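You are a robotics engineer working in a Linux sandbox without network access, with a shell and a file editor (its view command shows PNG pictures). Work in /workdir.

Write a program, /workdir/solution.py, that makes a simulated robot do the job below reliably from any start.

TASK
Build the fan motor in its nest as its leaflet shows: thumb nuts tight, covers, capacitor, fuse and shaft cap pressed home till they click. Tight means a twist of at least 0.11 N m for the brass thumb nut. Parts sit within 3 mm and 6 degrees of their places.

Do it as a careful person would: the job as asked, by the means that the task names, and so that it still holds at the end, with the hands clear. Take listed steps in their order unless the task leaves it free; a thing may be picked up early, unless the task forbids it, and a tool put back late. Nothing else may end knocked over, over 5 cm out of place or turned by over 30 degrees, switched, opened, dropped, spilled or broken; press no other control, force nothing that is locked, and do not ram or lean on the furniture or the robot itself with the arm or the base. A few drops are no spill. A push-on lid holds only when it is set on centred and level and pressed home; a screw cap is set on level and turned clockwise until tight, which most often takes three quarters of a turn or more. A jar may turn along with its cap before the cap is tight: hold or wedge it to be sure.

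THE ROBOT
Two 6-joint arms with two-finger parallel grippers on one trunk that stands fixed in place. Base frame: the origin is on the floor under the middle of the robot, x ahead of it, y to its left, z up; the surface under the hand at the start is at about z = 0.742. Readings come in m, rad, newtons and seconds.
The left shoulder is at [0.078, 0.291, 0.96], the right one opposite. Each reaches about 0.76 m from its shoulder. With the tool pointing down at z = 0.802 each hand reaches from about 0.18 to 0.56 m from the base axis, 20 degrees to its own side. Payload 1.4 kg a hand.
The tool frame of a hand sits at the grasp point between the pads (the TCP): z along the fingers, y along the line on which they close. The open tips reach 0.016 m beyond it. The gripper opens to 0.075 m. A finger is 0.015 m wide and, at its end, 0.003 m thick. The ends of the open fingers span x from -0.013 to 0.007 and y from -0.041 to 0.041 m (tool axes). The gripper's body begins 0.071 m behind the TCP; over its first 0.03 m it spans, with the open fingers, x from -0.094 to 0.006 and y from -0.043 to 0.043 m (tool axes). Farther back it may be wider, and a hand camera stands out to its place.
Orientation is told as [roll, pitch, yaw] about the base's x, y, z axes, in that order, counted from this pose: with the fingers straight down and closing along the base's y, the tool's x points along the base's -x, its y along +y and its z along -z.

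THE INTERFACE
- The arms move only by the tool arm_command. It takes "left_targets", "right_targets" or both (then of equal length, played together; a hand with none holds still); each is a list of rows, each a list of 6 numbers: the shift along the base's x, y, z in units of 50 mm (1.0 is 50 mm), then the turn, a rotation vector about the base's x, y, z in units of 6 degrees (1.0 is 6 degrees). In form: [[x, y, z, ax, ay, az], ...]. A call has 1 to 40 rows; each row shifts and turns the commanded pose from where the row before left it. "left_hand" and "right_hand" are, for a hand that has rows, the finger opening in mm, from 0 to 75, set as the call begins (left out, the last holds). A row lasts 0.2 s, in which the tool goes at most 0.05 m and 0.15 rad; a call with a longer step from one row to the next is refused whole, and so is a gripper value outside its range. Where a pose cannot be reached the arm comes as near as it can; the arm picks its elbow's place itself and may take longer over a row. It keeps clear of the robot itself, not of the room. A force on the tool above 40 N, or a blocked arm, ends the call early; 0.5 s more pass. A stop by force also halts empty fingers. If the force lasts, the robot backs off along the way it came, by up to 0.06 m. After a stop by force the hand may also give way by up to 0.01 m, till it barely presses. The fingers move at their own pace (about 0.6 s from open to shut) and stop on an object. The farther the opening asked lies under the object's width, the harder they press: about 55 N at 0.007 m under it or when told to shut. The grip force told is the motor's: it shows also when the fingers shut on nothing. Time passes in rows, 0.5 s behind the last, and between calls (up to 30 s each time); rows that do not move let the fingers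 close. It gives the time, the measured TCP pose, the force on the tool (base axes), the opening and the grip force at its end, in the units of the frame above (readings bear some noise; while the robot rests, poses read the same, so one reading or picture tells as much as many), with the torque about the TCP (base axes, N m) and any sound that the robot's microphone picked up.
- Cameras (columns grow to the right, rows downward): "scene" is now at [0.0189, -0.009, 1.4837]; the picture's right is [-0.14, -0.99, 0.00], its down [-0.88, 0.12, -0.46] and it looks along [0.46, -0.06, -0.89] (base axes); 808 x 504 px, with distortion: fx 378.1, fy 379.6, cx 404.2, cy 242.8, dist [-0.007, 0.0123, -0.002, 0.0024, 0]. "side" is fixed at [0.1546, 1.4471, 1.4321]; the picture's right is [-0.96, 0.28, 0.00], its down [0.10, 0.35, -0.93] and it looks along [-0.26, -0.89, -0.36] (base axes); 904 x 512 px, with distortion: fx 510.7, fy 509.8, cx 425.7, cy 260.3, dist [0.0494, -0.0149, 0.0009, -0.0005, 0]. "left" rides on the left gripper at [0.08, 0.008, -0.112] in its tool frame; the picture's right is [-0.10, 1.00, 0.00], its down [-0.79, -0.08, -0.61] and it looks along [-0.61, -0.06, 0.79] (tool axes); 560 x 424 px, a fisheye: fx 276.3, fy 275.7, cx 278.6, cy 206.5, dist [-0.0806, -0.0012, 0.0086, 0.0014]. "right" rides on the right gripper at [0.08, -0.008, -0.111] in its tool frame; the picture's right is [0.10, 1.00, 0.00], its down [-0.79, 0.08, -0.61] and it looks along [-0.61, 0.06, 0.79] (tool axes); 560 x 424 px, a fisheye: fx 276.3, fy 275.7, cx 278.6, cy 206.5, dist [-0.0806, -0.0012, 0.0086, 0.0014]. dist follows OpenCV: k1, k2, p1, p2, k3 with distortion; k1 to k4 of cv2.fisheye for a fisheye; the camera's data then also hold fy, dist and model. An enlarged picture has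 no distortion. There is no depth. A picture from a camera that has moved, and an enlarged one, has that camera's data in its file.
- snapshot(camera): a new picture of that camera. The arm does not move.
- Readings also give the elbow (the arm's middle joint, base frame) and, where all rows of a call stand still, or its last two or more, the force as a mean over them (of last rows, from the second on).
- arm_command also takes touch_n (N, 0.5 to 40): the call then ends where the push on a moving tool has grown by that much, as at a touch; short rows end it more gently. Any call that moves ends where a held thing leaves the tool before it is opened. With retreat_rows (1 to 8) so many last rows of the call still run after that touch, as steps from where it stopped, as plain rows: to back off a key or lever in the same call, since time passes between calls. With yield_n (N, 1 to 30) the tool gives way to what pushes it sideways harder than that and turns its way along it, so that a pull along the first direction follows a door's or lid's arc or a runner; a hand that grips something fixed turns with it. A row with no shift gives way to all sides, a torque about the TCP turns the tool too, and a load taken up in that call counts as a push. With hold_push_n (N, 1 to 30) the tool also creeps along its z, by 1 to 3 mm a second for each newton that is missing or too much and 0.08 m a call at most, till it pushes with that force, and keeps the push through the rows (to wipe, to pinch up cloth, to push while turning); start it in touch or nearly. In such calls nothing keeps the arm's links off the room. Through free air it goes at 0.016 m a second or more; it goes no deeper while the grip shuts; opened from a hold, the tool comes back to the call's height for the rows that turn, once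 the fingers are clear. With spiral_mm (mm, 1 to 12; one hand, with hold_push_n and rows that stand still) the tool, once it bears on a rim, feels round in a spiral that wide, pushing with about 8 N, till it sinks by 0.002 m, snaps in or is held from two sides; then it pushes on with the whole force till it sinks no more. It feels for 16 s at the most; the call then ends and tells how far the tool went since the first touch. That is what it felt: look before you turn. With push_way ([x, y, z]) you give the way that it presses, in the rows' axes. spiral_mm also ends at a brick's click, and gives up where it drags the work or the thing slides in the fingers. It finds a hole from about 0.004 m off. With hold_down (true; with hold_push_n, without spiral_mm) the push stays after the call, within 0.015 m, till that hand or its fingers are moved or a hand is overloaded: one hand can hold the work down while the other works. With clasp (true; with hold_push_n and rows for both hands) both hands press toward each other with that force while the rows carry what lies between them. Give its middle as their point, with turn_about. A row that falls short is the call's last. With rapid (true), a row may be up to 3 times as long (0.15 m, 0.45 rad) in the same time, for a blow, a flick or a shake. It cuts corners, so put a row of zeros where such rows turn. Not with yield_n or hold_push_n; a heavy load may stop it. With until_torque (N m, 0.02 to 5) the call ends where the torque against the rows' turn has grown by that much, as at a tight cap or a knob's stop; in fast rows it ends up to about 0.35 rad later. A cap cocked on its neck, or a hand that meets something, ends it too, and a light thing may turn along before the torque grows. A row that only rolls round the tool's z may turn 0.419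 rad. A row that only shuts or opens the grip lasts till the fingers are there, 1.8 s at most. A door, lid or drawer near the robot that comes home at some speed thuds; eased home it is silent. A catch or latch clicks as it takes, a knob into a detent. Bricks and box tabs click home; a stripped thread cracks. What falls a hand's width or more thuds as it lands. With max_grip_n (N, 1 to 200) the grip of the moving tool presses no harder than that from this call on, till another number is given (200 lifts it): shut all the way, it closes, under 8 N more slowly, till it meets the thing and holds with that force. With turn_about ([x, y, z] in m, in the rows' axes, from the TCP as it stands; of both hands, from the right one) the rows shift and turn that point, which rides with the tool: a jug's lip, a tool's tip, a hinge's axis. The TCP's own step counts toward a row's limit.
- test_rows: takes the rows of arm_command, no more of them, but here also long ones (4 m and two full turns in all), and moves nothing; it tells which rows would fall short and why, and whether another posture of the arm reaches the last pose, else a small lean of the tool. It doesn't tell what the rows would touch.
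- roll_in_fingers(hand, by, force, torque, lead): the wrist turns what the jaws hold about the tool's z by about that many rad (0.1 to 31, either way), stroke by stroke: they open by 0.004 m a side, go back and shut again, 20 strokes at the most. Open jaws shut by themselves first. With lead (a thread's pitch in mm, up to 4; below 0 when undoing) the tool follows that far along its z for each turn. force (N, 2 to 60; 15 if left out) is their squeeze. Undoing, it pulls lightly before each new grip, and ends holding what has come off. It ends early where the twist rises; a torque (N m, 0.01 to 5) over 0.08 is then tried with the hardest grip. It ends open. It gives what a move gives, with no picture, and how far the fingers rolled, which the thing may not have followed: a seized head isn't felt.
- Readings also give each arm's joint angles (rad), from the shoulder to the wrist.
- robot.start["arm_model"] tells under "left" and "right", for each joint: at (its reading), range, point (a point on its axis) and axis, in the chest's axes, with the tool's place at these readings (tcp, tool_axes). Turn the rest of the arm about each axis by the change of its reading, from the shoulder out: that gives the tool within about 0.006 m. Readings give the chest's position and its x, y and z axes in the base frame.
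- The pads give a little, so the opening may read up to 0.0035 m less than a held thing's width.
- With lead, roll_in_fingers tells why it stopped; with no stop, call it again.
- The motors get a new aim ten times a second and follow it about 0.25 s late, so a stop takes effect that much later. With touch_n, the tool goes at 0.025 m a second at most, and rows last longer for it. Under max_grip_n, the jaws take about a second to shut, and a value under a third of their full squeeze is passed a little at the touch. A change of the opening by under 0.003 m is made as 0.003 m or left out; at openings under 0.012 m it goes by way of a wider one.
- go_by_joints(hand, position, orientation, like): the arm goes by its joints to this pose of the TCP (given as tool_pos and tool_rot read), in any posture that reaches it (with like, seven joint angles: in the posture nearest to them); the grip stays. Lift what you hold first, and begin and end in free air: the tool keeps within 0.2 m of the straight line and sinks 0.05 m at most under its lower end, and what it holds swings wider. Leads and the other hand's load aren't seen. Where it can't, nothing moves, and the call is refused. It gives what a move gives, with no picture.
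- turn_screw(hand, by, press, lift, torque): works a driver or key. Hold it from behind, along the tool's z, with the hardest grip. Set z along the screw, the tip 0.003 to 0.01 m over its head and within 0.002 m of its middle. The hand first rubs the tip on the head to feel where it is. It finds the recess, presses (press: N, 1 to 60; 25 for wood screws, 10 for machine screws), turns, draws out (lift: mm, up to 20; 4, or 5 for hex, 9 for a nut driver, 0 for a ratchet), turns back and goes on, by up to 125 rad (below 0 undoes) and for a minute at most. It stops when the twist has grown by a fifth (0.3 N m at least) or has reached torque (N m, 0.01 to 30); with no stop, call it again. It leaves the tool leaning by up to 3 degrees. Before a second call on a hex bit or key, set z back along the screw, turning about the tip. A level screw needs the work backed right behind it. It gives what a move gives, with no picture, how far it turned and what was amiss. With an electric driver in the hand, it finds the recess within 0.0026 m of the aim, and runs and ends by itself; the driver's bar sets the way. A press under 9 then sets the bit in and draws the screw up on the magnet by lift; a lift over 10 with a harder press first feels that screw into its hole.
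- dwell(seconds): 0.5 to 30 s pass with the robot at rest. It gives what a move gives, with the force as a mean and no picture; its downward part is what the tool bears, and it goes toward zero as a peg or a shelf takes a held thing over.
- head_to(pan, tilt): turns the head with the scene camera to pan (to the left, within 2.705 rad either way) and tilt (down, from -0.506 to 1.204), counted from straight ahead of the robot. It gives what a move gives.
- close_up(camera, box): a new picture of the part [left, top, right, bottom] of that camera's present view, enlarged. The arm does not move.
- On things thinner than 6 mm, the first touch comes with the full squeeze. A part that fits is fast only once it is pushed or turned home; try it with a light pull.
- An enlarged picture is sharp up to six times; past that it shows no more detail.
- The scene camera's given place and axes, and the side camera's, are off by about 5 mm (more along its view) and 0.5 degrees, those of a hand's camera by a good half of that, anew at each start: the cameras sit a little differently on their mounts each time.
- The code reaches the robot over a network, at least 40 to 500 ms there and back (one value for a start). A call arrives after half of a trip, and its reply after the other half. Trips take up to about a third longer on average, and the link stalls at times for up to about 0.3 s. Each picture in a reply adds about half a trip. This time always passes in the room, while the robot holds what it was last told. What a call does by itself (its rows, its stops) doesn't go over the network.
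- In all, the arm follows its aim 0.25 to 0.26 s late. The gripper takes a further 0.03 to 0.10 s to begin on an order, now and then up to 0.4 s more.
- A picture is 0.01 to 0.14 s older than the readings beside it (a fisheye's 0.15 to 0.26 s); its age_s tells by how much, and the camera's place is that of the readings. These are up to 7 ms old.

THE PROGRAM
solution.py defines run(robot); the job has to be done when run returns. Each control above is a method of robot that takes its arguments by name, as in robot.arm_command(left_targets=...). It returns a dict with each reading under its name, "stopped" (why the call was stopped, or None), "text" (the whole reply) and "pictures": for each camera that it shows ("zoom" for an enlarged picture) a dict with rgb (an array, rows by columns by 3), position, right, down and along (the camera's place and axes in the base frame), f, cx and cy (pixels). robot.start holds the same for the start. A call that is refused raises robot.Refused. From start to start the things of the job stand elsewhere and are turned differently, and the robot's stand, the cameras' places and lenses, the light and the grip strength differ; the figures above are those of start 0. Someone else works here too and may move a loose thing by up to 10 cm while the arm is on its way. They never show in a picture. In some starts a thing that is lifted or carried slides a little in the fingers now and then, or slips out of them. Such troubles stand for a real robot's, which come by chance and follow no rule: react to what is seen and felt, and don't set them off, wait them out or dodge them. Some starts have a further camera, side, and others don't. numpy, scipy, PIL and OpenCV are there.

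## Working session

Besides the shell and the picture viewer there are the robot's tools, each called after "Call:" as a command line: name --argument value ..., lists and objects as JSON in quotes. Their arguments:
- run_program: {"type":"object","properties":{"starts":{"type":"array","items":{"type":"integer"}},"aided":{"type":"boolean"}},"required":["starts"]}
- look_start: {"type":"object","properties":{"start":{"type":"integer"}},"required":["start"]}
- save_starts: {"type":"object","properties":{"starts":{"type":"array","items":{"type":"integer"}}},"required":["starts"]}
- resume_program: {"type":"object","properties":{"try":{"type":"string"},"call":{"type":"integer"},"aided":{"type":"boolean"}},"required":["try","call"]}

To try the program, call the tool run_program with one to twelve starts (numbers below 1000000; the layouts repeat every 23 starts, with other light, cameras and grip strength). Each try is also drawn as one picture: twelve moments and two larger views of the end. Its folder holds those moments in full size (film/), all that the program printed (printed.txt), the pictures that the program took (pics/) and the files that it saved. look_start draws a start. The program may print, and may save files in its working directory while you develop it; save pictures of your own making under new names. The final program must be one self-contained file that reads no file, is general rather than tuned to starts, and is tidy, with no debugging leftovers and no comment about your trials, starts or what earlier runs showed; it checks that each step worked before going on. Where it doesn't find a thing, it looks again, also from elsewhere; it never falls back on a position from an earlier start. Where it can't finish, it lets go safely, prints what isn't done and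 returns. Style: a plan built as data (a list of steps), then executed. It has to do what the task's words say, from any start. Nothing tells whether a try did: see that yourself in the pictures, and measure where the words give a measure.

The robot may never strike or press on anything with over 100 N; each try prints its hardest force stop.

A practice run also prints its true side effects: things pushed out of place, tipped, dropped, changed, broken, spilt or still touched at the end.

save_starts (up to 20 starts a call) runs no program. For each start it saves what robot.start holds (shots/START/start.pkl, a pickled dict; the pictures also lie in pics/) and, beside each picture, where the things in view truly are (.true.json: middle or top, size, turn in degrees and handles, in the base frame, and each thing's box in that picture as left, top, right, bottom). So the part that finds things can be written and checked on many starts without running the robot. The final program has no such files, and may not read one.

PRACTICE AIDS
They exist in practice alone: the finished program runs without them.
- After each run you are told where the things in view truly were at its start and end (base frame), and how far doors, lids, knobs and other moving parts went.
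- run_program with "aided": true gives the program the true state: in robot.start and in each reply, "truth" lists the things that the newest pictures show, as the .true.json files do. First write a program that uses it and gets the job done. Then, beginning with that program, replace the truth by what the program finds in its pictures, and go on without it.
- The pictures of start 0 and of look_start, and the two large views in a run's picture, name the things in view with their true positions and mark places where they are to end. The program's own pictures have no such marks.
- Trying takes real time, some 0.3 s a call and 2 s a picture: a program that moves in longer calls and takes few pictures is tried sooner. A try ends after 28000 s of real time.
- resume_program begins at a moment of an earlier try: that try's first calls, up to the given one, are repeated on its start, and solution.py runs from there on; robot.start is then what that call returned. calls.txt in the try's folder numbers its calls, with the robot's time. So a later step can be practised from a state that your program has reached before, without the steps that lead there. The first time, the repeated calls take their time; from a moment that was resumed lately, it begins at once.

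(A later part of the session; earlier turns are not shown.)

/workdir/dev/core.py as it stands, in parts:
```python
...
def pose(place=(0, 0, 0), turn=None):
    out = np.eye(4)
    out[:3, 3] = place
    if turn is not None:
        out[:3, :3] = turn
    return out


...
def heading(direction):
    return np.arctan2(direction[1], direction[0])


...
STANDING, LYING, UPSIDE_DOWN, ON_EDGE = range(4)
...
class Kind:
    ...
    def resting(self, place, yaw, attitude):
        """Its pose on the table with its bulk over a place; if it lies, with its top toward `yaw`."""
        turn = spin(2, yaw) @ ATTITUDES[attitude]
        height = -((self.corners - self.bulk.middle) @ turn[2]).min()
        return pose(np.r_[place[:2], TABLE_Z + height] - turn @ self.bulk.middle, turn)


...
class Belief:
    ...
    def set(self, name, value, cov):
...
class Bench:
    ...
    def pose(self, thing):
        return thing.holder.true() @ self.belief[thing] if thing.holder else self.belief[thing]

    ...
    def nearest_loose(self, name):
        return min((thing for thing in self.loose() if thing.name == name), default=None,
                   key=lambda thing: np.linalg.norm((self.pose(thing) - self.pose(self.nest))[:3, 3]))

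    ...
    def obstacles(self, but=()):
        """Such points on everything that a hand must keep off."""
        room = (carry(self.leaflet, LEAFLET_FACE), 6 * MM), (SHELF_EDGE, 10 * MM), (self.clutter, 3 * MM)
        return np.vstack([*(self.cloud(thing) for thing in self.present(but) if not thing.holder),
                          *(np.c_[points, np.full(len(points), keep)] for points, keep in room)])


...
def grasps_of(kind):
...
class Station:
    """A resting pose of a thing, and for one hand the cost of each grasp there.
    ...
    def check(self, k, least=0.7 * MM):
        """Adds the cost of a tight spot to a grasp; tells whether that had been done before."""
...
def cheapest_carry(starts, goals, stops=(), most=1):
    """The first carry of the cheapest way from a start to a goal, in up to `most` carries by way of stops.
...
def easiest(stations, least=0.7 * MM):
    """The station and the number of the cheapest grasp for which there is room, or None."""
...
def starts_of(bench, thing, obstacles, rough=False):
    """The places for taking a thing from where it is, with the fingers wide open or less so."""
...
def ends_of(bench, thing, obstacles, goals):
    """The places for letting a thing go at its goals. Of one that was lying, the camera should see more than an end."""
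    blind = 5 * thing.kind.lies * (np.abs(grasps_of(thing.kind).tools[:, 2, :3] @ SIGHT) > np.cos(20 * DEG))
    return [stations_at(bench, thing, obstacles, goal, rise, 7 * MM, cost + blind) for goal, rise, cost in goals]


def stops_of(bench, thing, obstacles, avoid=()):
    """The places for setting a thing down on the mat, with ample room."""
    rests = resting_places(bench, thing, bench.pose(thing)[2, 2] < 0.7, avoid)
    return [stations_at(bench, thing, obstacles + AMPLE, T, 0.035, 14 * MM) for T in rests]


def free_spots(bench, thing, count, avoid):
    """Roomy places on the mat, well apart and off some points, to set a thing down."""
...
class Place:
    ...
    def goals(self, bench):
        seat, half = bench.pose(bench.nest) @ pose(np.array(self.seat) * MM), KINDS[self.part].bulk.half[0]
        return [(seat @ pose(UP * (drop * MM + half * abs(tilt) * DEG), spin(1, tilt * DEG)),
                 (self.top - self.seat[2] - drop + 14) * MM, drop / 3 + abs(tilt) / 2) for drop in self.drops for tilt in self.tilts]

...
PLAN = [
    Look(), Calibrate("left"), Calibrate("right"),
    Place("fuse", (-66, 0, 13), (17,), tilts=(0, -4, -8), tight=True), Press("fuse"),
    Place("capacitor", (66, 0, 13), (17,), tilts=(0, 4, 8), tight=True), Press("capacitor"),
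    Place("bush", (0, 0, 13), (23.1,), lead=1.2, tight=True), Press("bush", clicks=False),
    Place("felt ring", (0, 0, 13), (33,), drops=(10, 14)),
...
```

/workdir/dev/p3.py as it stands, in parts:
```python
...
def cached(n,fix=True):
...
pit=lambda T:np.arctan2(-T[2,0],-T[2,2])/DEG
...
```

```bash
cd /workdir && cat src/65_travel.py src/70_skills.py && cat dev/p3.py
```

```text
# ---------------------------------------------------------------- getting about

def route(bench, hand, goal, opening):
    """Joint places from here to the goal's that keep the hand and its load off everything."""
    solids = gripper(max(opening or 0, hand.width))
    solids += [Hull(carry(bench.belief[thing], thing.kind.corners) / MM) for thing in bench.things if thing.holder is hand]
    obstacles = bench.obstacles()
    ends = [hand.true(), hand.true(goal)]
    room = 0.025 if hand.calibrated else 0.05
    gaps = [clearance(solids, T, obstacles, room) for T in ends]

    def by_way_of(height, back):
        vias = [moved(T, UP * max(height - T[2, 3], 0) + back * unit((hand.base - T[:3, 3]) * [1, 1, 0])) for T in ends]
        knots = [hand.q, *np.clip(hand.joints(np.array(vias)), hand.LOW + 0.05, hand.HIGH - 0.05), goal]
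        return np.vstack([np.linspace(a, b, int(np.abs(b - a).max() / 0.01) + 2)[1:] for a, b in zip(knots, knots[1:])])

    def paced(path):
        """The path in steps that are short near its ends, and how far each lies from the ends."""
        tools = hand.true(np.r_[[hand.q], path])
        turns = np.linalg.norm(vector_of(tools[1:, :3, :3] @ tools[:-1, :3, :3].transpose(0, 2, 1)), axis=1)
        way = np.cumsum(np.maximum(np.linalg.norm(np.diff(tools[:, :3, 3], axis=0), axis=1), 0.3 * turns))
        pace = np.clip(0.008 + 0.4 * np.minimum(way, way[-1] - way), 0, 0.037)
        rows = np.cumsum(np.diff(way, prepend=0) / pace)
        picks = np.searchsorted(rows, np.linspace(0, rows[-1], int(rows[-1]) + 2)[1:]).clip(0, len(path) - 1)
        return path[picks], np.c_[way, way[-1] - way][picks]

    lowest = min(T[2, 3] for T in ends)
    paths = [paced(by_way_of(lowest + rise, back)) for rise in np.arange(0, 0.25, 0.03) for back in (0, 0.04, 0.1)]
    best = np.inf, None
    for path, away in sorted(paths, key=lambda one: len(one[0])):
        harm = 0
        for T, need in zip(hand.true(path), np.minimum((gaps + 0.25 * away).min(1) - 2 * MM, room)):
            harm += max(0, need - clearance(solids, T, obstacles, room)) ** 2
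            if harm > best[0]:
                break
        if harm < best[0]:
            best = harm, path
        if harm == 0:
            break
    return best[1]


def travel(bench, hand, tool, opening=None):
    """Takes the hand through free air to a pose, with the other hand out of the way."""
    if not hand.reaches(tool, -0.03):
        raise Trouble("a place is out of reach")
    for other in bench.hands:
        if other is not hand:
            park(bench, other)
    hand.settle(route(bench, hand, hand.joints(tool), opening), opening)


def park(bench, hand):
    if np.abs(hand.q - hand.rest).max() > 0.1:
        hand.move(route(bench, hand, hand.rest, None))


def vantage(bench, hand, point, distance, swivel, pitch):
    """A free tool pose from which the hand's camera looks at a point, as near as can be to the one described."""
    radial, mount = heading(point - hand.base), hand.belief[hand.mount]
    tries = np.array(list(itertools.product(np.arange(0, 0.2, 0.03), np.arange(-1.2, 1.3, 0.2), np.arange(-0.7, 1.5, 0.1))))
    tries = tries[np.argsort(np.abs(tries - [0, swivel, pitch]) @ [8, 1, 1])]
    turns = spin(2, radial + tries[:, 1]) @ spin(1, -tries[:, 2]) @ DOWN
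    tools = np.tile(np.eye(4), (len(tries), 1, 1))
    tools[:, :3, :3] = turns
    tools[:, :3, 3] = point - turns @ mount[:3, 3] - turns @ mount[:3, 2] * (distance + tries[:, :1])
    obstacles, room = bench.obstacles(), 0.025 if hand.calibrated else 0.055
    for tool in tools[hand.reaches(tools, 0.1)]:
        if clearance(gripper(0.05), tool, obstacles, room) >= room:
            return tool
    raise Trouble("the hand finds no place to look from")


def calibrate(bench, hand):
    """Learns the arm's errors from a few views of the nest."""
    hand.settle([hand.rest], 75 * MM)
    bench.aim_camera(hand)
    for view in ((0.32, 0, 0), (0.27, -0.9, 0.4), (0.27, 0.9, 0.2)):
        travel(bench, hand, vantage(bench, hand, bench.pose(bench.nest)[:3, 3], *view), 50 * MM)
        bench.orient(hand)
        hand.calibrated = True


# ---------------------------------------------------------------- taking and setting down

def standoff(kind, grasp):
    """How far back along the fingers the hand is clear of a thing that it is to take."""
    return np.clip(0.03 - carry(inverse(grasp), kind.corners)[:, 2].min(), 0.035, 0.09)


def approach(bench, thing, plan):
    """Brings the open hand over a thing, by sight; tells whether the thing rests as the plan took it to."""
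    hand, kind = plan.hand, thing.kind
    back = pose(-UP * standoff(kind, plan.grasp))
    travel(bench, hand, bench.pose(thing) @ plan.grasp @ back, plan.opening)
    for _ in range(3):
        if not bench.recognise(hand, thing):
            return False
        over = bench.pose(thing) @ plan.grasp @ back
        if np.linalg.norm((over - hand.true())[:3, 3]) < 3 * MM:
            break
        hand.settle(hand.line(over, 0.01))
    return True


def take(bench, thing, plan):
    """Grips a thing over which the hand stands, and lifts it."""
    hand, kind = plan.hand, thing.kind
    hand.glide(bench.pose(thing) @ plan.grasp)
    hand.home_in(PAD, carry(bench.pose(thing) @ plan.grasp, PAD), 1.5 * MM)
    hand.grip(plan.width - kind.squash * MM)
    thing.hidden = False
    if not (min(kind.jaws) * MM if plan.rough else plan.width) - 7 * MM < hand.width < plan.width + 2 * MM:
        let_go(bench, hand, plan.opening, 0.035)
        raise Trouble(f"the fingers did not close on the {thing.name}")
    held = inverse(hand.true()) @ bench.pose(thing)
    middle = carry(held, kind.middle)
    bench.put(thing, moved(held, [0, -middle[1], 0]), bench.IN_HAND, hand)
    hand.burden = kind.weight, middle
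    if kind.squash < 10:
        across = np.r_[held[1, :3], 0]
        thing.strain = np.eye(4) + np.outer(across, across) * ((hand.width + MM) / plan.width - 1)
    hand.settle(hand.line(moved(hand.true(), UP * 0.035), 0.008))
    if not plan.rough:
        bench.check_hold(hand, thing)


def let_go(bench, hand, opening, rise, doubt=spread(0.7, 1)):
    """Opens the fingers and draws the hand straight up."""
    for thing in bench.things:
        if thing.holder is hand:
            bench.put(thing, bench.pose(thing), doubt)
    hand.burden = None
    hand.send([hand.q + hand.bias(hand.q)] * 2)
    hand.grip(opening)
    hand.glide(moved(hand.true(), UP * rise))


def set_aside(bench, thing, plan, unseen=False):
    """Sets a held thing down on the mat."""
    hand = plan.hand
    goal = plan.tool @ inverse(plan.grasp)
    travel(bench, hand, moved(goal, UP * 0.02) @ inverse(bench.belief[thing]))
    if not unseen:
        bench.belief.loosen(thing, bench.IN_HAND)
        bench.check_hold(hand, thing)
    tool = moved(goal, -UP * MM) @ inverse(bench.belief[thing])
    hand.rub(tool, PAD, 1.5, 0, hand.line(tool, 3 * MM))
    if not unseen and (bench.pose(thing) - goal)[2, 3] > 7 * MM:
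        bench.shunned.append(goal[:3, 3])
        hand.glide(moved(hand.true(), UP * 0.03))
        raise Trouble(f"something is in the way where the {thing.name} was to be set down")
    let_go(bench, hand, plan.width + 14 * MM, 0.035)
    bench.put(thing, moved(goal, (bench.pose(thing) - goal)[:3, 3] * [1, 1, 0]), bench.ON_TABLE)


def put_aside(bench, thing, avoid=()):
    """Brings a thing to a roomy place on the mat; tells whether there was a way to."""
    plan = plan_aside(bench, thing, avoid) or plan_rough(bench, thing, avoid)
    if plan and approach(bench, thing, plan):
        take(bench, thing, plan)
        set_aside(bench, thing, plan, plan.rough)
        if plan.rough:
            clear_hands(bench)
            bench.survey()
    return plan is not None


def make_room(bench, thing, goals=()):
    """Shifts what keeps the hand from a thing or its goals, or else the thing itself; tells whether it could."""
    others, wanted = hindrances(bench, thing, goals)
    return any(put_aside(bench, other, wanted) for other in others) or put_aside(bench, thing)


def seek(bench, name):
    """The loose thing of a name that is nearest to the nest; the hands' cameras look where the head's cannot."""
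    places = [place for kind, place in bench.doubts if kind is KINDS[name]]
    cells = bench.unseen[np.linalg.norm(bench.unseen - bench.pose(bench.nest)[:3, 3], axis=1) < 0.42]
    while not (thing := bench.nearest_loose(name)):
        if not places and not len(cells):
            raise Trouble(f"no {name} is in sight")
        place = places.pop() if places else cells[cKDTree(cells).query_ball_point(cells, 0.1, return_length=True).argmax()]
        cells = cells[np.linalg.norm(cells - place, axis=1) > 0.12]
        hand = min(bench.hands, key=lambda one: np.linalg.norm(one.base - place))
        with tolerated():
            travel(bench, hand, vantage(bench, hand, place, 0.28, 0, -0.6))
            for found in bench.search(Survey(hand.picture(place[None], 0.14)), [(gripper(hand.width)[:3], hand.true())]):
                found.hidden = True
    return thing


def fetch(bench, name, goals):
    """Gets a thing of a name into a hand, so that it can be brought to one of its goals; gives it and the plan for that."""
    thing = seek(bench, name)
    for _ in range(9):
        plan = plan_carry(bench, thing, goals)
        if plan is None:
            if not make_room(bench, thing, goals):
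                raise Trouble(f"no grasp brings the {name} to its place")
            thing = seek(bench, name)
        elif approach(bench, thing, plan):
            take(bench, thing, plan)
            if plan.final:
                plan = plan_held(bench, thing, goals)
            if plan.final:
                return thing, plan
            set_aside(bench, thing, plan)
    raise Trouble(f"the {name} was taken up too often")


def clear_hands(bench):
    """Puts down what the hands hold and takes them out of the way."""
    for thing in bench.present():
        hand = thing.holder
        for unseen in (False, False, True):
            if thing.holder and hand.width > min(thing.kind.jaws) * MM / 2:
                with tolerated():
                    set_aside(bench, thing, plan_held(bench, thing), unseen)
        if thing.holder and hand.width <= min(thing.kind.jaws) * MM / 2:
            thing.holder, thing.lost, hand.burden = None, True, None
    for hand in bench.hands:
        park(bench, hand)
# offline planner test: ideal placement of each step; prints only what is notable
from p1 import *
import core
from core import *
def cached(n,fix=True):
    f=f'/tmp/sv{n}.pkl';B=Bench(Fake(n),NAMES)
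    if not os.path.exists(f):
        B.survey();pickle.dump(([None if t.lost else B.pose(t) for t in B.things],B.leaflet,B.clutter,B.free,B.unseen),open(f,'wb'))
    P,B.leaflet,B.clutter,B.free,B.unseen=pickle.load(open(f,'rb'))
    if fix:
        pr=[(carry(T,t.kind.middle)[:2],min((np.array(x['centre'][:2]) for x in truth(n) if NM.get(x['name'],x['name'])==t.name),key=lambda c:np.linalg.norm(c-T[:2,3]),default=None)) for t,T in zip(B.things,P) if T is not None and t.name not in('rotor','capacitor')]
        pr=np.array([np.r_[a,b] for a,b in pr if b is not None]);A=np.linalg.lstsq(np.c_[pr[:,:2],np.ones(len(pr))],pr[:,2:],rcond=None)[0];f=lambda X:np.c_[X[...,:2].reshape(-1,2),np.ones(X[...,0].size)]@A
        for T in [*P,B.leaflet]:
            if T is not None:T[:2,3]=f(T[:3,3])[0]
        for X in(B.clutter,B.free,B.unseen):X[:,:2]=f(X)
    for t,T in zip(B.things,P):
        if T is not None:B.put(t,T,B.ON_TABLE)
    for t in B.things:
        if t.lost:
            for x in truth(n):
                if NM.get(x['name'],x['name'])==t.name and all(np.linalg.norm(B.pose(o)[:2,3]-x['centre'][:2])>.018 for o in B.present() if o.name==t.name):
                    B.put(t,t.kind.resting(np.array(x['centre']),0,False),B.ON_TABLE);break
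    return B
pit=lambda T:np.arctan2(-T[2,0],-T[2,2])/DEG
def aside(B,t,avoid=()):
    p=plan_aside(B,t,avoid) or plan_rough(B,t,avoid)
    if p is None:return False
    T=B.pose(t)@p.grasp
    OUT.append('[%s %s%.0f%s c%.1f >%.2f]'%(t.name,p.hand.side[0],pit(T),'~%.0f'%(np.arcsin(T[2,1])/DEG)*p.rough,p.cost,B.reach(p.tool[:3,3])));B.put(t,p.tool@inverse(p.grasp),B.ON_TABLE);return True
core.put_aside=aside
OUT=[]
if __name__=='__main__':
  for n in map(int,sys.argv[1:]):
    B=cached(n);out=OUT;out.clear();T0=time.time()
    for st in PLAN:
        if isinstance(st,Gather):
            st.do(B);out+=['STUCK:'+t.name for t in B.loose() if st.shut_off(B,t)]
        if isinstance(st,Screw):
            try:
                h,s,sw=widest_stroke(B,t,carry(B.pose(B.nest),np.array(st.seat)*MM))
                if sw<50*DEG:out.append('%s%.0f/%.0f'%(h.side[0],sw/DEG,pit(s)))
            except Trouble:out.append('NOSTROKE')
            B.put(t,B.pose(B.nest)@pose(np.array(st.seat)*MM),spread(1,1))
        if not isinstance(st,Place):continue
        seat=B.pose(B.nest)@pose(np.array(st.seat)*MM);t=B.nearest_loose(st.part);s=st.part[:5]+':';note=False
        for k in range(6):
            p=plan_carry(B,t,st.goals(B))
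            if p is None:
                if make_room(B,t,st.goals(B)):continue
                s+='NONE@%s'%np.round(B.pose(t)[:2,3],2);note=True;break
            s+='%s%.0f>%.0f'%(p.hand.side[0],pit(B.pose(t)@p.grasp),pit(p.tool))+'!'*int(abs(p.grasp[2,1])>.1 and abs(p.grasp[2,1])<.99)+'R'*int(abs((B.pose(t)@p.grasp)[2,1])>.2)
            if p.final:
                d=(p.goal-seat)[2,3]/MM;s+=' d%.0f'%d*int(d>.1);note|=k>2*t.kind.lies or '!' in s or 'R' in s or (st.part=='rotor' and k>0);t.fitting=p;break
            B.put(t,p.tool@inverse(p.grasp),B.ON_TABLE);s+=','
        else:note=True;s+='LOOP'
        if note:out.append(s)
        B.put(t,seat,spread(1,1));t.built=True
        if t.fitting is None:t.fitting=B.hands[0];t.fitting.hand=t.fitting
    print(n,' '.join(out),'%.0fs'%(time.time()-T0),flush=True)
```

```bash
cd /workdir/dev && cat p4.py p6.py | head -70; cat > p9.py <<'E'
from p3 import *
B=cached(0);st=PLAN[3];t=B.nearest_loose('fuse');print(np.round(B.pose(t),3));print(np.round(B.pose(B.nest),3))
ob=B.obstacles([t]);S=starts_of(B,t,ob);E=ends_of(B,t,ob,st.goals(B))
print(easiest(sum(S,[])),easiest(sum(E,[])))
St=stops_of(B,t,ob);print(len(St))
for m in(1,2,3,4):
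    p=cheapest_carry(S,E,St,m);print(m,p and p.cost)
for pl in E:
  for s in pl:
    for k in np.argsort(s.cost)[:60]:
        if np.isfinite(s.cost[k]):s.check(k)
    ok=np.isfinite(s.cost)&s.checked;print(s.hand.side,[(round(pit(s.tools[k])),round(s.cost[k],1)) for k in np.nonzero(ok)[0]][:12])
E
python p9.py
```

```text
# why is a start infeasible: p4.py layout:step ...
from p3 import *
from collections import Counter
def upto(n,k):
    B=cached(n)
    for s in PLAN[:k]:
        if isinstance(s,Place):
            t=B.nearest_loose(s.part);z=np.array(s.seat,float)
            if s.part=='nut':z[2]=86.8
            B.put(t,B.pose(B.nest)@pose(z*MM),spread(1,1));t.built=True
    return B
def blockers(B,t,tool,op):
    out=[]
    cl=[(o.name+('*' if o.built else ''),carry(B.pose(o),o.kind.skin),0 if o.built or not o.kind.holds else 2*MM) for o in B.present([t])]+[('leaf',carry(B.leaflet,LEAFLET_FACE),8*MM),('shelf',SHELF_EDGE,.015),('clut',B.clutter,.003)]
    if clearance(gripper(op),tool,np.array([[9,9,9,0.]]))<.0007:out.append('table')
    for nm,P,k in cl:
        if len(P) and clearance(gripper(op),moved(tool,UP),np.c_[P+UP,np.full(len(P),k)],.004)<.0007:out.append(nm)
    return out
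if __name__=='__main__':
  for a in sys.argv[1:]:
    n,k=map(int,a.split(':'));B=upto(n,k);st=PLAN[k];t=B.nearest_loose(st.part);g=grasps_of(t.kind);ob=B.obstacles([t]);T=B.pose(t)
    if abs(T[2,2])<.7 and not t.kind.turns:T=T@pose(turn=spin(2,np.arctan2(-T[2,1],-T[2,0])))
    print(a,st.part,np.round(T[:2,3],2),'yaw %.0f'%np.degrees(heading(T[:3,2])),'spots',len(free_spots(B,t,8)))
    for h in B.hands:
        S=Station(h,t.kind,T,g,.035,.008,ob);J=np.nonzero(np.isfinite(S.cost))[0];c=Counter()
        for j in J:
            S.check(j)
            c['+'.join(blockers(B,t,S.tools[j],S.opening(j))) or ('ok' if np.isfinite(S.cost[j]) else 'self')]+=1
        print('  ',h.side[0],'R %.3f'%np.linalg.norm((T[:3,3]-h.base)[:2]),'rad %.0f'%np.degrees(heading(T[:3,3]-h.base)),len(J),c.most_common(4))
# goal feasibility per step: best cost, pitch, tilt, drop
from p4 import *
def best_goal(B,st,kind,spare=7*MM):
    g=grasps_of(kind);ob=B.obstacles([t for t in B.things if not t.built]);S=[Station(h,kind,T,g,rise,spare,ob,c) for T,rise,c in st.goals(B) for h in B.hands]
    while True:
        s=min(S,key=lambda s:s.cost.min(initial=np.inf))
        if not np.isfinite(s.cost.min(initial=np.inf)):return None
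        k=s.cost.argmin()
        if s.check(k):return s,k
if __name__=='__main__':
  for n in map(int,sys.argv[1:]):
    out=[]
    for k,st in enumerate(PLAN):
        if not isinstance(st,Place):continue
        B=upto(n,k);r=best_goal(B,st,KINDS[st.part])
        if r is None:out.append(st.part[:5]+':NONE');continue
        s,j=r;d=(s.pose[2,3]-TABLE_Z)/MM-st.seat[2];tl=angle_between(s.pose[:3,2],UP)/DEG
        if s.cost[j]>2.5+3.4*(st.part=='felt ring'):out.append('%s:%s%.0f c%.1f'%(st.part[:5],s.hand.side[0],pit(s.tools[j]),s.cost[j])+(' d%.0f'%d)*int(d>.1)+(' t%.0f'%tl)*int(tl>1))
    print(n,' | '.join(out),flush=True)
[[-0.    -0.998 -0.067  0.414]
 [-0.001 -0.067  0.998 -0.274]
 [-1.     0.    -0.001  0.749]
 [ 0.     0.     0.     1.   ]]
[[ 0.004  1.     0.     0.44 ]
 [-1.     0.004  0.     0.016]
 [ 0.     0.     1.     0.742]
 [ 0.     0.     0.     1.   ]]
(<core.Station object at 0x7febde793890>, np.int64(13)) (<core.Station object at 0x7febde43e3f0>, np.int64(18))
240
1 None
2 None
3 None
4 None
left [(28, np.float64(0.4)), (32, np.float64(0.5)), (36, np.float64(0.7)), (40, np.float64(0.9)), (44, np.float64(2.0)), (-24, np.float64(7.1)), (-20, np.float64(6.8)), (-16, np.float64(6.7)), (-12, np.float64(1.7)), (-8, np.float64(1.8)), (-4, np.float64(1.9))]
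right [(16, np.float64(4.5))]
left [(28, np.float64(2.4)), (32, np.float64(2.5)), (36, np.float64(2.7)), (40, np.float64(2.9)), (44, np.float64(4.0)), (16, np.float64(6.4)), (-24, np.float64(9.1)), (-20, np.float64(8.8)), (-16, np.float64(3.7)), (-12, np.float64(3.7)), (-8, np.float64(3.7)), (-4, np.float64(3.9))]
right [(16, np.float64(5.1))]
left [(28, np.float64(4.4)), (32, np.float64(4.5)), (36, np.float64(4.7)), (40, np.float64(4.9)), (44, np.float64(6.0)), (-16, np.float64(13.2)), (-12, np.float64(6.7)), (-8, np.float64(6.0)), (-4, np.float64(5.5)), (0, np.float64(5.1)), (4, np.float64(4.6)), (8, np.float64(4.7))]
right [(24, np.float64(7.4)), (28, np.float64(6.6)), (32, np.float64(6.8)), (36, np.float64(7.0)), (40, np.float64(6.6)), (44, np.float64(6.3)), (48, np.float64(6.5)), (52, np.float64(7.5)), (16, np.float64(6.2))]
```

```bash
cd /workdir && cat src/20_models.py
```

```text
# ---------------------------------------------------------------- the things of the job

STANDING, LYING, UPSIDE_DOWN, ON_EDGE = range(4)
ATTITUDES = np.eye(3), spin(1, np.pi / 2), spin(0, np.pi), spin(0, np.pi / 2)


@dataclass
class Mark:
    """Pairs of close places on a face (mm) that differ in brightness if its sign is 1, and do not if it is -1."""
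    pairs: np.ndarray
    normal: tuple
    sign: int


@dataclass(eq=False)
class Kind:
    """A sort of thing. Its z is up when it is built in, from its foot; sizes are in mm."""
    solids: list
    colours: tuple          # dark and bright end of each of its colours, in balanced light
    holds: tuple = ()       # how far down, as heights over its foot, the fingertips may reach; the best first
    jaws: tuple = (0, 0)    # its width there along x and y
    turns: int = 0          # how many turns about z leave it the same; 0 if it is round
    reversible: bool = False
    stands: bool = True     # whether it is likely to be found standing
    lies: bool = False
    marks: tuple = ()       # what tells its ends apart
    squash: float = 99.0    # how far under its width the fingers are sent
    thumb: tuple = ()       # the opening with which the fingertips press on it, and at what height
    weight: float = 0.0     # N

    def __post_init__(self):
        self.corners = np.vstack([solid.corners for solid in self.solids])
        self.height = self.corners[:, 2].max()
        self.middle = UP * self.height / 2
        self.radius = np.linalg.norm(self.corners - self.middle, axis=1).max()
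        self.skin = np.vstack([solid.skin() for solid in self.solids if np.ptp(solid.z) > MM])
        self.bulk = max(self.solids, key=lambda solid: solid.half.prod())
        self.square = abs(self.height / 2 - self.bulk.half[1]) < 2 * MM
        self.attitudes = [STANDING, LYING] + [UPSIDE_DOWN] * (not self.reversible and not self.marks) + [ON_EDGE] * (self.turns == 2 and not self.square)

    def attitude(self, T):
        """How it rests at a pose, as far as its outline shows."""
        if abs(T[2, 2]) > 0.7 or abs(T[2, 1]) > 0.7 and self.turns == 2 and self.square:
            return UPSIDE_DOWN if T[2, 2] < 0 and UPSIDE_DOWN in self.attitudes else STANDING
        return ON_EDGE if abs(T[2, 1]) > 0.7 and ON_EDGE in self.attitudes else LYING

    def resting(self, place, yaw, attitude):
        """Its pose on the table with its bulk over a place; if it lies, with its top toward `yaw`."""
        turn = spin(2, yaw) @ ATTITUDES[attitude]
        height = -((self.corners - self.bulk.middle) @ turn[2]).min()
        return pose(np.r_[place[:2], TABLE_Z + height] - turn @ self.bulk.middle, turn)


def four(x, y):
    return [(x, y), (-x, y), (-x, -y), (x, -y)]


def label(x, y, z):
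    """Marks for a box's two broad faces: large print near the top, and none near the foot."""
    return tuple(Mark(np.array([[(side * x, across + lag, up) for across in np.linspace(-y, y, 21) for up in np.linspace(*band, 6)]
                                for lag in (-0.6, 0.6)]), (side, 0, 0), sign)
                 for side in (1, -1) for band, sign in ((z, 1), ((2.5, 7), -1)))


def mouth(height):
    """Marks for a cap's ends: the edge of a hole at the foot, and none at the top."""
    ring = spin(2, np.arange(16) * np.pi / 8)[:, :, 0]
    return tuple(Mark(np.array([ring * 3, ring * 5.3]) + UP * z, -sign * UP, sign) for z, sign in ((0, 1), (height, -1)))


def cover(colour):
    return Kind([Prism(21, (0, 20.5), bore=19, bevel=0.4, shows="tbs"),
                 Prism(21, (20.5, 22.5), bore=5.1, bevel=0.4, mouth=0.8, shows="tT"),
                 Prism(11.4, (22, 25), bore=8.7, bevel=0.4, mouth=0.8, shows="tT")],
                (colour,), holds=(10, 14, 17), jaws=(42, 42), thumb=(31, 22.5))


POSTS = four(31.5, 31.5)
MAT = (77, 94, 76)
GREEN = ((48, 59, 47), (92, 112, 91))
BROWN = ((66, 48, 40), (128, 94, 78))
WOOD = ((105, 70, 38), (200, 146, 92))
STEEL = ((115, 110, 102), (215, 210, 204))
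PAPER = ((160, 152, 132), (240, 232, 210))
BLACK = ((20, 21, 19), (82, 78, 75))

NEST = Kind([Prism((92.5, 52.4), (0, 9.6), 0.3), Prism((79.9, 39.8), (9.6, 13), 8, shows="t"),
             Prism(10.6, (12.6, 23.1), bore=8.55, bevel=0.4, mouth=0.8, shows="tsT"),
             Prism((12.4, 22.5), (13, 17), 0.3, bore=(9.5, 19.6), at=(66, 0), shows="tbTBo"),
             Prism((10.45, 14.5), (13, 17), 0.3, bore=(7.55, 11.6), at=(-66, 0), shows="tbTBo"),
             *(Prism(6, (13, 49.85), at=at) for at in POSTS),
             *(Prism(2.32, (49.8, 88), at=at, shows="s") for at in POSTS),
             *(Prism(2.5, (88, 100), at=at, bevel=0.8, shows="tso") for at in POSTS),
             *(Prism(2.8, (12.4, 15.1), at=at, shows="t") for at in four(86.2, 46.2)),
             *(Prism((16.8, 6.4), (9.6, 12.4), 0.3, at=at, shows="") for at in four(75.7, 46.2)),
             *(Prism((6.2, 10.7), (9.6, 12.4), 0.3, at=at, shows="") for at in four(86.3, 29.1))],
            (WOOD, STEEL), turns=1)

KINDS = {
    "stator": Kind([Prism(40, (12, 30), 8.2, bore=23.5), Prism(34.8, (0, 12), bore=26, shows=""),
                    Prism(34.8, (30, 41.5), bore=26, bevel=3, shows="to"),
                    *(Prism(3, (29.9, 30), at=at, shows="t") for at in POSTS)],
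                   (((100, 50, 20), (215, 125, 62)), BLACK), holds=(32,), jaws=(69.6, 69.6), turns=4, weight=5.6),
    "shield": Kind([Prism(40, (15.8, 18.8), 8.2, bore=4.8, shows="tb"),
                    Prism(10.55, (18.4, 28.7), bore=8.55, bevel=0.4, mouth=0.8, shows="tsT"),
                    *(Prism(6, (0, 15.8), at=at, bore=2.9, shows="bs") for at in POSTS),
                    *(Prism(2.85, (18.7, 18.8), at=at, shows="t") for at in POSTS),
                    *(Prism(5.2, (18.7, 18.8), at=at, shows="t") for at in ((29, 0), (0, 29), (-29, 0), (0, -29)))],
                   (STEEL,), holds=(20.3,), jaws=(21.1, 21.1), turns=4, weight=0.7),
    "rotor": Kind([Prism(4, (0, 33.3), bevel=1.2, shows="bs"), Prism(22.5, (33.3, 55.6), bevel=1.55),
                   Prism(4, (54.4, 135), bevel=1.2, shows="ts")],
                  (STEEL,), holds=(68, 90, 112), jaws=(8, 8), lies=True, weight=2.6),
    "blue cover": cover(((25, 42, 62), (88, 118, 168))),
    "black cover": cover(BLACK),
    "felt ring": Kind([Prism(18, (0, 16), bore=11.2, bevel=0.3)], (((115, 106, 82), (228, 210, 168)),),
                      holds=(8, 11), jaws=(36, 36), reversible=True, squash=3.5),
    "capacitor": Kind([Prism((9, 19), (0, 30), 0.9, bevel=0.9)], (BLACK, ((70, 66, 62), (118, 110, 102))), holds=(12,), jaws=(18, 38), turns=2, thumb=(0, 30),
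                      stands=False, lies=True, marks=label(9, 11, (19, 25))),
    "fuse": Kind([Prism((7, 11), (0, 24), 0.6, bevel=0.6)], (((125, 120, 108), (240, 232, 218)),),
                 holds=(9,), jaws=(14, 22), turns=2, thumb=(0, 24), stands=False, lies=True, marks=label(7, 8, (15, 20))),
    "shaft cap": Kind([Prism(7.2, (0, 21.5), bevel=0.5, shows="tbso")], (((112, 88, 14), (232, 190, 54)),),
                      holds=(6,), jaws=(14.4, 14.4), thumb=(0, 21.5), stands=False, lies=True, marks=mouth(21.5)),
    "spacer": Kind([Prism(8, (0, 12), bore=4.5, bevel=0.4, mouth=0.8, shows="tbsT")], (((55, 16, 12), (175, 76, 65)),),
                   holds=(3.5,), jaws=(16, 16), reversible=True),
    "nut": Kind([Prism(8.7, (3.7, 14), bore=2.9, mouth=0.8, shows="tbT"), Prism(8.97, (4.5, 13.2), bore=8, shows="s"),
                 Prism(6.4, (0, 3.7), bore=2.9, shows="bs")],
                (((52, 43, 12), (235, 200, 95)),), holds=(4,), jaws=(18, 18)),
    "bush": Kind([Prism(8, (0, 20), bore=4.5, bevel=0.4, mouth=0.8, shows="tbsT")], (((42, 27, 8), (215, 158, 90)),),
                 holds=(12,), jaws=(16, 16), thumb=(10, 20), reversible=True),
    "stand": Kind([Prism(33.4, (0, 7.8), bevel=0.5), Prism(26.1, (7.8, 44.8), bore=4.8, bevel=0.5, shows="tsT")],
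                  (WOOD,)),
}

LEAFLET = Hull([(x, y, z) for x in (-215, 215) for y, z in ((0, 0), (160, 260), (165, 0))])
LEAFLET_FACE = np.array([(x, 0.615 * z, z) for x in np.arange(-0.215, 0.22, 0.012) for z in np.arange(0, 0.265, 0.012)])
SHELF = Hull(list(itertools.product((-110, 168), (-435, 435), (800, 863))))
SHELF_EDGE = np.array([(x, y, z) for y in np.arange(-0.435, 0.44, 0.015) for x, z in (
    *((0.168, z) for z in np.linspace(0.8, 0.863, 5)), *((x, 0.863) for x in np.arange(0.033, 0.16, 0.015)))])

FINGER = [(6.5, 0, 16), (-5.5, 0, 16), (6.5, 3, 16), (-5.5, 3, 16), (-19, 0, 0), (-19, 7, 0), (7, 7, 0), (7, 0, -70),
          (7, 29, -70), (7, 27, -48), (-64, 0, -42), (-64, 26, -42), (-90, 0, -65), (-90, 29, -65)]
FINGERTIPS = np.array([(6.5, 0, 16), (-5.5, 0, 16)]) * MM
PAD = np.array([-1, 0, 10]) * MM
SIGHT = np.array([-0.55, 0, 0.83])
OPEN_FINGERS = [Wire([(x, side * (37.5 + y), z) for x, y, z in line]) for side in (1, -1) for line in (
    [(6.3, 0, 15.6), (-4.5, 0, 15.5), (-12.2, 0, 7.5), (-18.9, 0, -0.6), (-31.8, 0, -20.7), (-45, 0, -40.8)],
    [(7.8, 1.8, 13.6), (7.8, 3, 7.6), (7.9, 4.2, -0.4)])]
HAND_BODY = [Hull(list(itertools.product(*box))) for box in (
    ((-95, 8), (-46, 46), (-64, -102)), ((-80, -8), (-36, 36), (-100, -270)),
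    ((0, 80), (-14, 14), (-117, -131)))]
HAND_BODY.append(Hull(np.array(list(itertools.product((-12, 12), (-20, 20), (-12, 12)))) @ spin(1, 38 * DEG) + (87, 0, -121.5)))


@functools.lru_cache(None)
def fingers(opening_mm):
    return [Hull([(x, side * (y + opening_mm / 2), z) for x, y, z in FINGER]) for side in (1, -1)]


def gripper(opening):
    return fingers(round(opening / MM)) + HAND_BODY
```

```bash
cd /workdir/dev && cat > p9.py <<'E'
from p3 import *
B=cached(0);st=PLAN[3];t=B.nearest_loose('fuse')
ob=B.obstacles([t]);S=starts_of(B,t,ob);E=ends_of(B,t,ob,st.goals(B));St=stops_of(B,t,ob)
print(np.round(free_spots(B,t,8,()),2))
def fam(pl):
  out=set()
  for s in pl:
    for k in np.nonzero(np.isfinite(s.cost))[0]:s.check(k)
    out|={(s.hand.side[0],int(f)) for f in np.nonzero(np.isfinite(s.best))[0]}
  return out
print('S',sorted(fam(S[0])|fam(S[1])))
print('E',sorted(fam(E[0])|fam(E[1])|fam(E[2])))
A=set()
for pl in St[:30]:A|=fam(pl)
print('St',sorted(A))
E
time python p9.py; cat ../src/10_solids.py | sed -n '/def clearance/,$p'; sed -n '/def obstacles/,/^$/p;/def cloud/,/^$/p' ../src/55_bench.py
```

```text
[[ 0.46 -0.27  0.74]
 [ 0.31 -0.27  0.74]
 [ 0.34 -0.03  0.74]
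 [ 0.51  0.16  0.74]
 [ 0.4  -0.23  0.74]
 [ 0.61 -0.29  0.74]
 [ 0.35  0.05  0.74]
 [ 0.29 -0.12  0.74]]
S [('l', 22), ('r', 12), ('r', 13), ('r', 14), ('r', 15), ('r', 16), ('r', 17), ('r', 18), ('r', 19), ('r', 20), ('r', 21), ('r', 49), ('r', 50), ('r', 51), ('r', 52), ('r', 53), ('r', 54), ('r', 55), ('r', 56), ('r', 57), ('r', 58), ('r', 59), ('r', 60), ('r', 61), ('r', 62), ('r', 63), ('r', 485), ('r', 486), ('r', 487), ('r', 488), ('r', 489), ('r', 490), ('r', 491), ('r', 492), ('r', 493), ('r', 494)]
E [('l', 27), ('l', 28), ('l', 29), ('l', 30), ('l', 31), ('l', 32), ('l', 33), ('l', 34), ('l', 38), ('l', 39), ('l', 40), ('l', 41), ('l', 42), ('l', 43), ('l', 44), ('l', 431), ('l', 432), ('l', 433), ('l', 434), ('l', 435), ('l', 436), ('l', 437), ('l', 438), ('l', 439), ('l', 440), ('l', 441), ('l', 442), ('l', 443), ('l', 444), ('l', 445), ('l', 446), ('l', 447), ('l', 448), ('r', 37), ('r', 38), ('r', 39), ('r', 441), ('r', 442), ('r', 443), ('r', 444), ('r', 445), ('r', 446), ('r', 447), ('r', 448)]
St [('r', 4), ('r', 5), ('r', 6), ('r', 7), ('r', 8), ('r', 9), ('r', 10), ('r', 11), ('r', 12), ('r', 13), ('r', 14), ('r', 15), ('r', 16), ('r', 17), ('r', 18), ('r', 19), ('r', 20), ('r', 21), ('r', 22), ('r', 23), ('r', 24), ('r', 26), ('r', 27), ('r', 28), ('r', 29), ('r', 30), ('r', 31), ('r', 32), ('r', 33), ('r', 34), ('r', 35), ('r', 36), ('r', 37), ('r', 38), ('r', 39), ('r', 40), ('r', 41), ('r', 42), ('r', 43), ('r', 44), ('r', 45), ('r', 46), ('r', 47), ('r', 49), ('r', 50), ('r', 51), ('r', 52), ('r', 53), ('r', 54), ('r', 55), ('r', 56), ('r', 57), ('r', 58), ('r', 59), ('r', 60), ('r', 61), ('r', 62), ('r', 63), ('r', 64), ('r', 65), ('r', 66), ('r', 428), ('r', 429), ('r', 430), ('r', 431), ('r', 432), ('r', 433), ('r', 434), ('r', 435), ('r', 436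), ('r', 437), ('r', 438), ('r', 439), ('r', 440), ('r', 441), ('r', 442), ('r', 443), ('r', 444), ('r', 445), ('r', 446), ('r', 447), ('r', 448), ('r', 449), ('r', 471), ('r', 472), ('r', 473), ('r', 474), ('r', 475), ('r', 476), ('r', 477), ('r', 478), ('r', 479), ('r', 480), ('r', 484), ('r', 485), ('r', 486), ('r', 487), ('r', 488), ('r', 489), ('r', 490), ('r', 491), ('r', 492), ('r', 493)]
    def cloud(self, thing):
        """Points on a thing, each with the distance that a hand must keep from it."""
        points = carry(self.pose(thing), thing.kind.skin)
        return np.c_[points, np.full(len(points), 0 if thing.built or not thing.kind.holds else 2 * MM)]

    def obstacles(self, but=()):
        """Such points on everything that a hand must keep off."""
        room = (carry(self.leaflet, LEAFLET_FACE), 6 * MM), (SHELF_EDGE, 10 * MM), (self.clutter, 3 * MM)
        return np.vstack([*(self.cloud(thing) for thing in self.present(but) if not thing.holder),
                          *(np.c_[points, np.full(len(points), keep)] for points, keep in room)])

real	0m3.334s
user	0m3.429s
sys	0m0.078s
```

```bash
cd /workdir/dev && cat >> p9.py <<'E'
SS=fam(S[0])|fam(S[1]);EE=fam(E[0])|fam(E[1])|fam(E[2])
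for i,pl in enumerate(St[:30]):
  F=fam(pl);T=pl[0].pose;print(i,round(T[2,2],1),round(np.degrees(heading(T[:3,2] if T[2,2]<.5 else T[:3,0]))),sorted(f for h,f in F&SS),sorted(f for h,f in F&EE))
print(cheapest_carry(S,E,St,4))
E
time python p9.py | tail -32
```

```text
St [('r', 4), ('r', 5), ('r', 6), ('r', 7), ('r', 8), ('r', 9), ('r', 10), ('r', 11), ('r', 12), ('r', 13), ('r', 14), ('r', 15), ('r', 16), ('r', 17), ('r', 18), ('r', 19), ('r', 20), ('r', 21), ('r', 22), ('r', 23), ('r', 24), ('r', 26), ('r', 27), ('r', 28), ('r', 29), ('r', 30), ('r', 31), ('r', 32), ('r', 33), ('r', 34), ('r', 35), ('r', 36), ('r', 37), ('r', 38), ('r', 39), ('r', 40), ('r', 41), ('r', 42), ('r', 43), ('r', 44), ('r', 45), ('r', 46), ('r', 47), ('r', 49), ('r', 50), ('r', 51), ('r', 52), ('r', 53), ('r', 54), ('r', 55), ('r', 56), ('r', 57), ('r', 58), ('r', 59), ('r', 60), ('r', 61), ('r', 62), ('r', 63), ('r', 64), ('r', 65), ('r', 66), ('r', 428), ('r', 429), ('r', 430), ('r', 431), ('r', 432), ('r', 433), ('r', 434), ('r', 435), ('r', 436), ('r', 437), ('r', 438), ('r', 439), ('r', 440), ('r', 441), ('r', 442), ('r', 443), ('r', 444), ('r', 445), ('r', 446), ('r', 447), ('r', 448), ('r', 449), ('r', 471), ('r', 472), ('r', 473), ('r', 474), ('r', 475), ('r', 476), ('r', 477), ('r', 478), ('r', 479), ('r', 480), ('r', 484), ('r', 485), ('r', 486), ('r', 487), ('r', 488), ('r', 489), ('r', 490), ('r', 491), ('r', 492), ('r', 493)]
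0 1.0 0 [] [37, 38, 39, 441, 442, 443, 444, 445, 446]
1 1.0 15 [] [37, 38, 39, 441, 442, 443, 444, 445, 446]
2 1.0 30 [] [37, 38, 39, 441, 442, 443, 444, 445]
3 1.0 45 [] [37, 38, 39, 441, 442, 443, 444, 445]
4 1.0 60 [] [37, 38, 39, 441, 442, 443, 444, 445, 446]
5 1.0 75 [] [37, 38, 39, 441, 442, 443, 444, 445, 446, 447, 448]
6 1.0 90 [] [37, 38, 39, 441, 442, 443, 444, 445]
7 1.0 105 [] [37, 38, 39, 441, 442, 443, 444]
8 1.0 120 [] [37, 38, 39, 441, 442]
9 1.0 135 [] [37, 38, 39, 441, 442]
10 1.0 150 [] [37, 38, 39, 441, 442]
11 1.0 165 [] [37, 38, 39, 441, 442]
12 0.0 0 [57, 58, 59, 60, 61, 62, 63, 488, 489, 490, 491, 492] []
13 0.0 20 [56, 57, 58, 59, 60, 61, 62, 488, 489, 490, 491, 492] []
14 0.0 40 [55, 56, 57, 58, 59, 60, 61, 62, 487, 488, 489, 490, 491, 492] []
15 0.0 60 [54, 55, 56, 57, 58, 59, 60, 61, 62, 487, 488, 489, 490, 491, 492] []
16 0.0 80 [12, 13, 14, 15, 16, 17, 55, 56, 57, 58, 59, 60, 61, 62, 488, 489, 490, 491, 492, 493] []
17 0.0 100 [12, 13, 14, 15, 16, 17, 18, 19, 20, 21, 56, 57, 58, 59, 60, 61, 62, 63, 488, 489, 490, 491] []
18 0.0 120 [12, 13, 14, 15, 16, 17, 18, 19, 20, 49, 50, 51, 52, 53, 54, 55, 56, 57, 58, 487, 488, 489, 490] []
19 0.0 140 [12, 13, 14, 15, 16, 17, 18, 19, 20, 487, 488, 489, 490] []
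20 0.0 160 [12, 13, 14, 15, 16, 17, 18, 19, 20, 21, 487, 488, 489, 490] []
21 0.0 180 [12, 13, 14, 15, 16, 17, 18, 19, 487, 488, 489, 490] []
22 0.0 -160 [12, 13, 14, 15, 16, 17, 486, 487, 488, 489, 490] []
23 0.0 -140 [12, 13, 14, 15, 16, 17, 485] []
24 0.0 -120 [12, 13, 14, 15, 16, 17] []
25 0.0 -100 [12, 13, 14, 15, 16, 17, 57, 58, 59, 60, 61, 62] []
26 0.0 -80 [12, 13, 14, 15, 16, 17, 18, 57, 58, 59, 60, 61, 62, 63] []
27 0.0 -60 [12, 56, 57, 58, 59, 60, 61, 62, 63] []
28 0.0 -40 [56, 57, 58, 59, 60, 61, 62, 63] []
29 0.0 -20 [56, 57, 58, 59, 60, 61, 62, 63, 488] []
None
real	0m6.223s
user	0m6.250s
sys	0m0.178s
```

```bash
cd /workdir/dev && cat > p10.py <<'E'
from p3 import *
B=cached(0);t=B.nearest_loose('fuse');g=grasps_of(t.kind);h=B.hands[1];far=np.array([[9,9,9,0.]])
for r in (.2,.24,.28,.32,.36,.4,.45,.5,.55,.6):
  out=[]
  for att in(STANDING,LYING):
    F=set()
    for yaw in np.radians(np.arange(0,360,15)):
        s=Station(h,t.kind,t.kind.resting(h.base+[r,0,0],yaw,att),g,.035,.014,far)
        for k in np.nonzero(np.isfinite(s.cost))[0]:
            if g.family[s.index[k]]<67:s.check(k)
        F|={(int(f)-33)*4 for f in np.nonzero(np.isfinite(s.best))[0] if f<67}
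    F=np.array(sorted(F))
    out.append((F.min(),F.max()) if att==STANDING else (F[F<0].max(),F[F>0].min()))
  print(r,[tuple(map(int,o)) for o in out])
print(h.LOW,h.HIGH)
E
time python p10.py; cat ../src/45_arm.py | head -80
```

```text
0.2 [(-44, 56), (-36, 48)]
0.24 [(-44, 56), (-36, 48)]
0.28 [(-44, 56), (-36, 48)]
0.32 [(-44, 56), (-36, 48)]
0.36 [(-44, 56), (-36, 48)]
0.4 [(-44, 56), (-36, 48)]
0.45 [(-44, 56), (-36, 48)]
0.5 [(-44, 56), (-36, 48)]
0.55 [(-44, 56), (-36, 48)]
0.6 [(-44, 56), (-36, 48)]
[-1.9  -0.7  -1.17 -1.53 -1.53 -2.05] [1.9  2.   1.47 1.53 1.53 2.05]


# ---------------------------------------------------------------- an arm

class Arm:
    """An arm's joints, from the base to the wrist's roll, and its commands."""

    LINKS = [(2, (0.02, 0, 0)), (1, (0, 0, 0.264)), (1, (0.245, 0, 0.06)), (1, (0.074, 0, 0)),
             (2, (0, 0, 0)), (0, (0.1662, 0, -0.044))]
    TOOL = spin(1, np.pi / 2)
    LOW = np.array([-1.9, -0.7, -1.17, -1.53, -1.53, -2.05])
    HIGH = np.array([1.9, 2.0, 1.47, 1.53, 1.53, 2.05])
    STIFFNESS = np.array([80, 80, 80, 10, 10, 10.0])

    def __init__(self, robot, side):
        self.robot, self.side = robot, side
        self.sign = 1 if side == "left" else -1
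        self.base = np.array([0.06, 0.3 * self.sign, 0.9604])
        self.rest = np.array([1.35 * self.sign, -0.03, 0.21, 1.39, 0, 0])
        self.sounds = ""
        self.read(robot.start)
        self.aim, self.sent = self.q, self.reading

    def read(self, reply):
        turn = Rotation.from_euler("xyz", reply[self.side + "_tool_rot"]).as_matrix() @ DOWN
        self.reading = pose(reply[self.side + "_tool_pos"], turn)
        self.q = self.solve(self.reading)
        self.wrench = np.r_[reply[self.side + "_ft_force"], reply[self.side + "_torque"]]
        self.width, self.squeeze = reply[self.side + "_gripper_width"], reply[self.side + "_grasp_force"]
        self.sounds += "".join(line for line in reply.get("text", "").splitlines() if line.startswith("heard"))
        self.reply = reply

    def chain(self, q):
        """The places and axes of the joints, the TCP's place last, and the tool's pose."""
        turn, places, axes = np.eye(3), [np.broadcast_to(self.base, q.shape[:-1] + (3,))], []
        for k, (axis, link) in enumerate(self.LINKS):
            turn = turn @ spin(axis, q[..., k])
            axes.append(turn[..., axis])
            places.append(places[-1] + turn @ link)
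        tool = np.broadcast_to(np.eye(4), q.shape[:-1] + (4, 4)).copy()
        tool[..., :3, :3], tool[..., :3, 3] = turn @ self.TOOL, places[-1]
        return np.stack(places, -2), np.stack(axes, -2), tool

    def tool(self, q):
        return self.chain(q)[2]

    def solve(self, tool, least_bend=0.0):
        """The joints for tool poses; out of reach, the elbow comes out as straight as it may be."""
        turn = tool[..., :3, :3] @ self.TOOL.T
        wrist = tool[..., :3, 3] - turn @ self.LINKS[5][1] - self.base
        yaw = np.arctan2(wrist[..., 1], wrist[..., 0])
        turn = spin(2, -yaw) @ turn
        pitch = np.arctan2(-turn[..., 2, 0], turn[..., 0, 0])
        out = np.hypot(wrist[..., 0], wrist[..., 1]) - 0.02 - 0.074 * np.cos(pitch)
        up = wrist[..., 2] + 0.074 * np.sin(pitch)
        upper, fore = 0.264, np.hypot(0.245, 0.06)
        bend = np.arccos(np.clip((out ** 2 + up ** 2 - upper ** 2 - fore ** 2) / (2 * upper * fore), -1, 1))
        bend = np.maximum(bend, least_bend)
        shoulder = np.arctan2(out, up) - np.arctan2(fore * np.sin(bend), upper + fore * np.cos(bend))
        elbow = bend - np.arctan2(0.245, 0.06)
        return np.stack([yaw, shoulder, elbow, pitch - shoulder - elbow, np.arcsin(np.clip(turn[..., 1, 0], -1, 1)),
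                         np.arctan2(-turn[..., 1, 2], turn[..., 1, 1])], -1)

    def slack(self, q):
        """How far the joints are from their nearest limit."""
        return np.minimum(q - self.LOW, self.HIGH - q).min(-1)

    def jacobian(self, q, point=(0, 0, 0)):
        places, axes, tool = self.chain(q)
        return np.c_[np.cross(axes, carry(tool, np.array(point)) - places[:-1]), axes].T

    def forcing(self, q, force, point, torque=(0, 0, 0)):
        """What to add to the joints' aim so that a point of the tool pushes with a force."""
        return self.jacobian(q, point).T @ np.r_[force, torque] / self.STIFFNESS

    def rows(self, aims):
        """Rows of arm_command through these joint aims, with more put in where a step is too long."""
        rows = []
        for aim in aims:
            for count in itertools.count(1):
real	0m7.359s
user	0m7.508s
sys	0m0.040s
```

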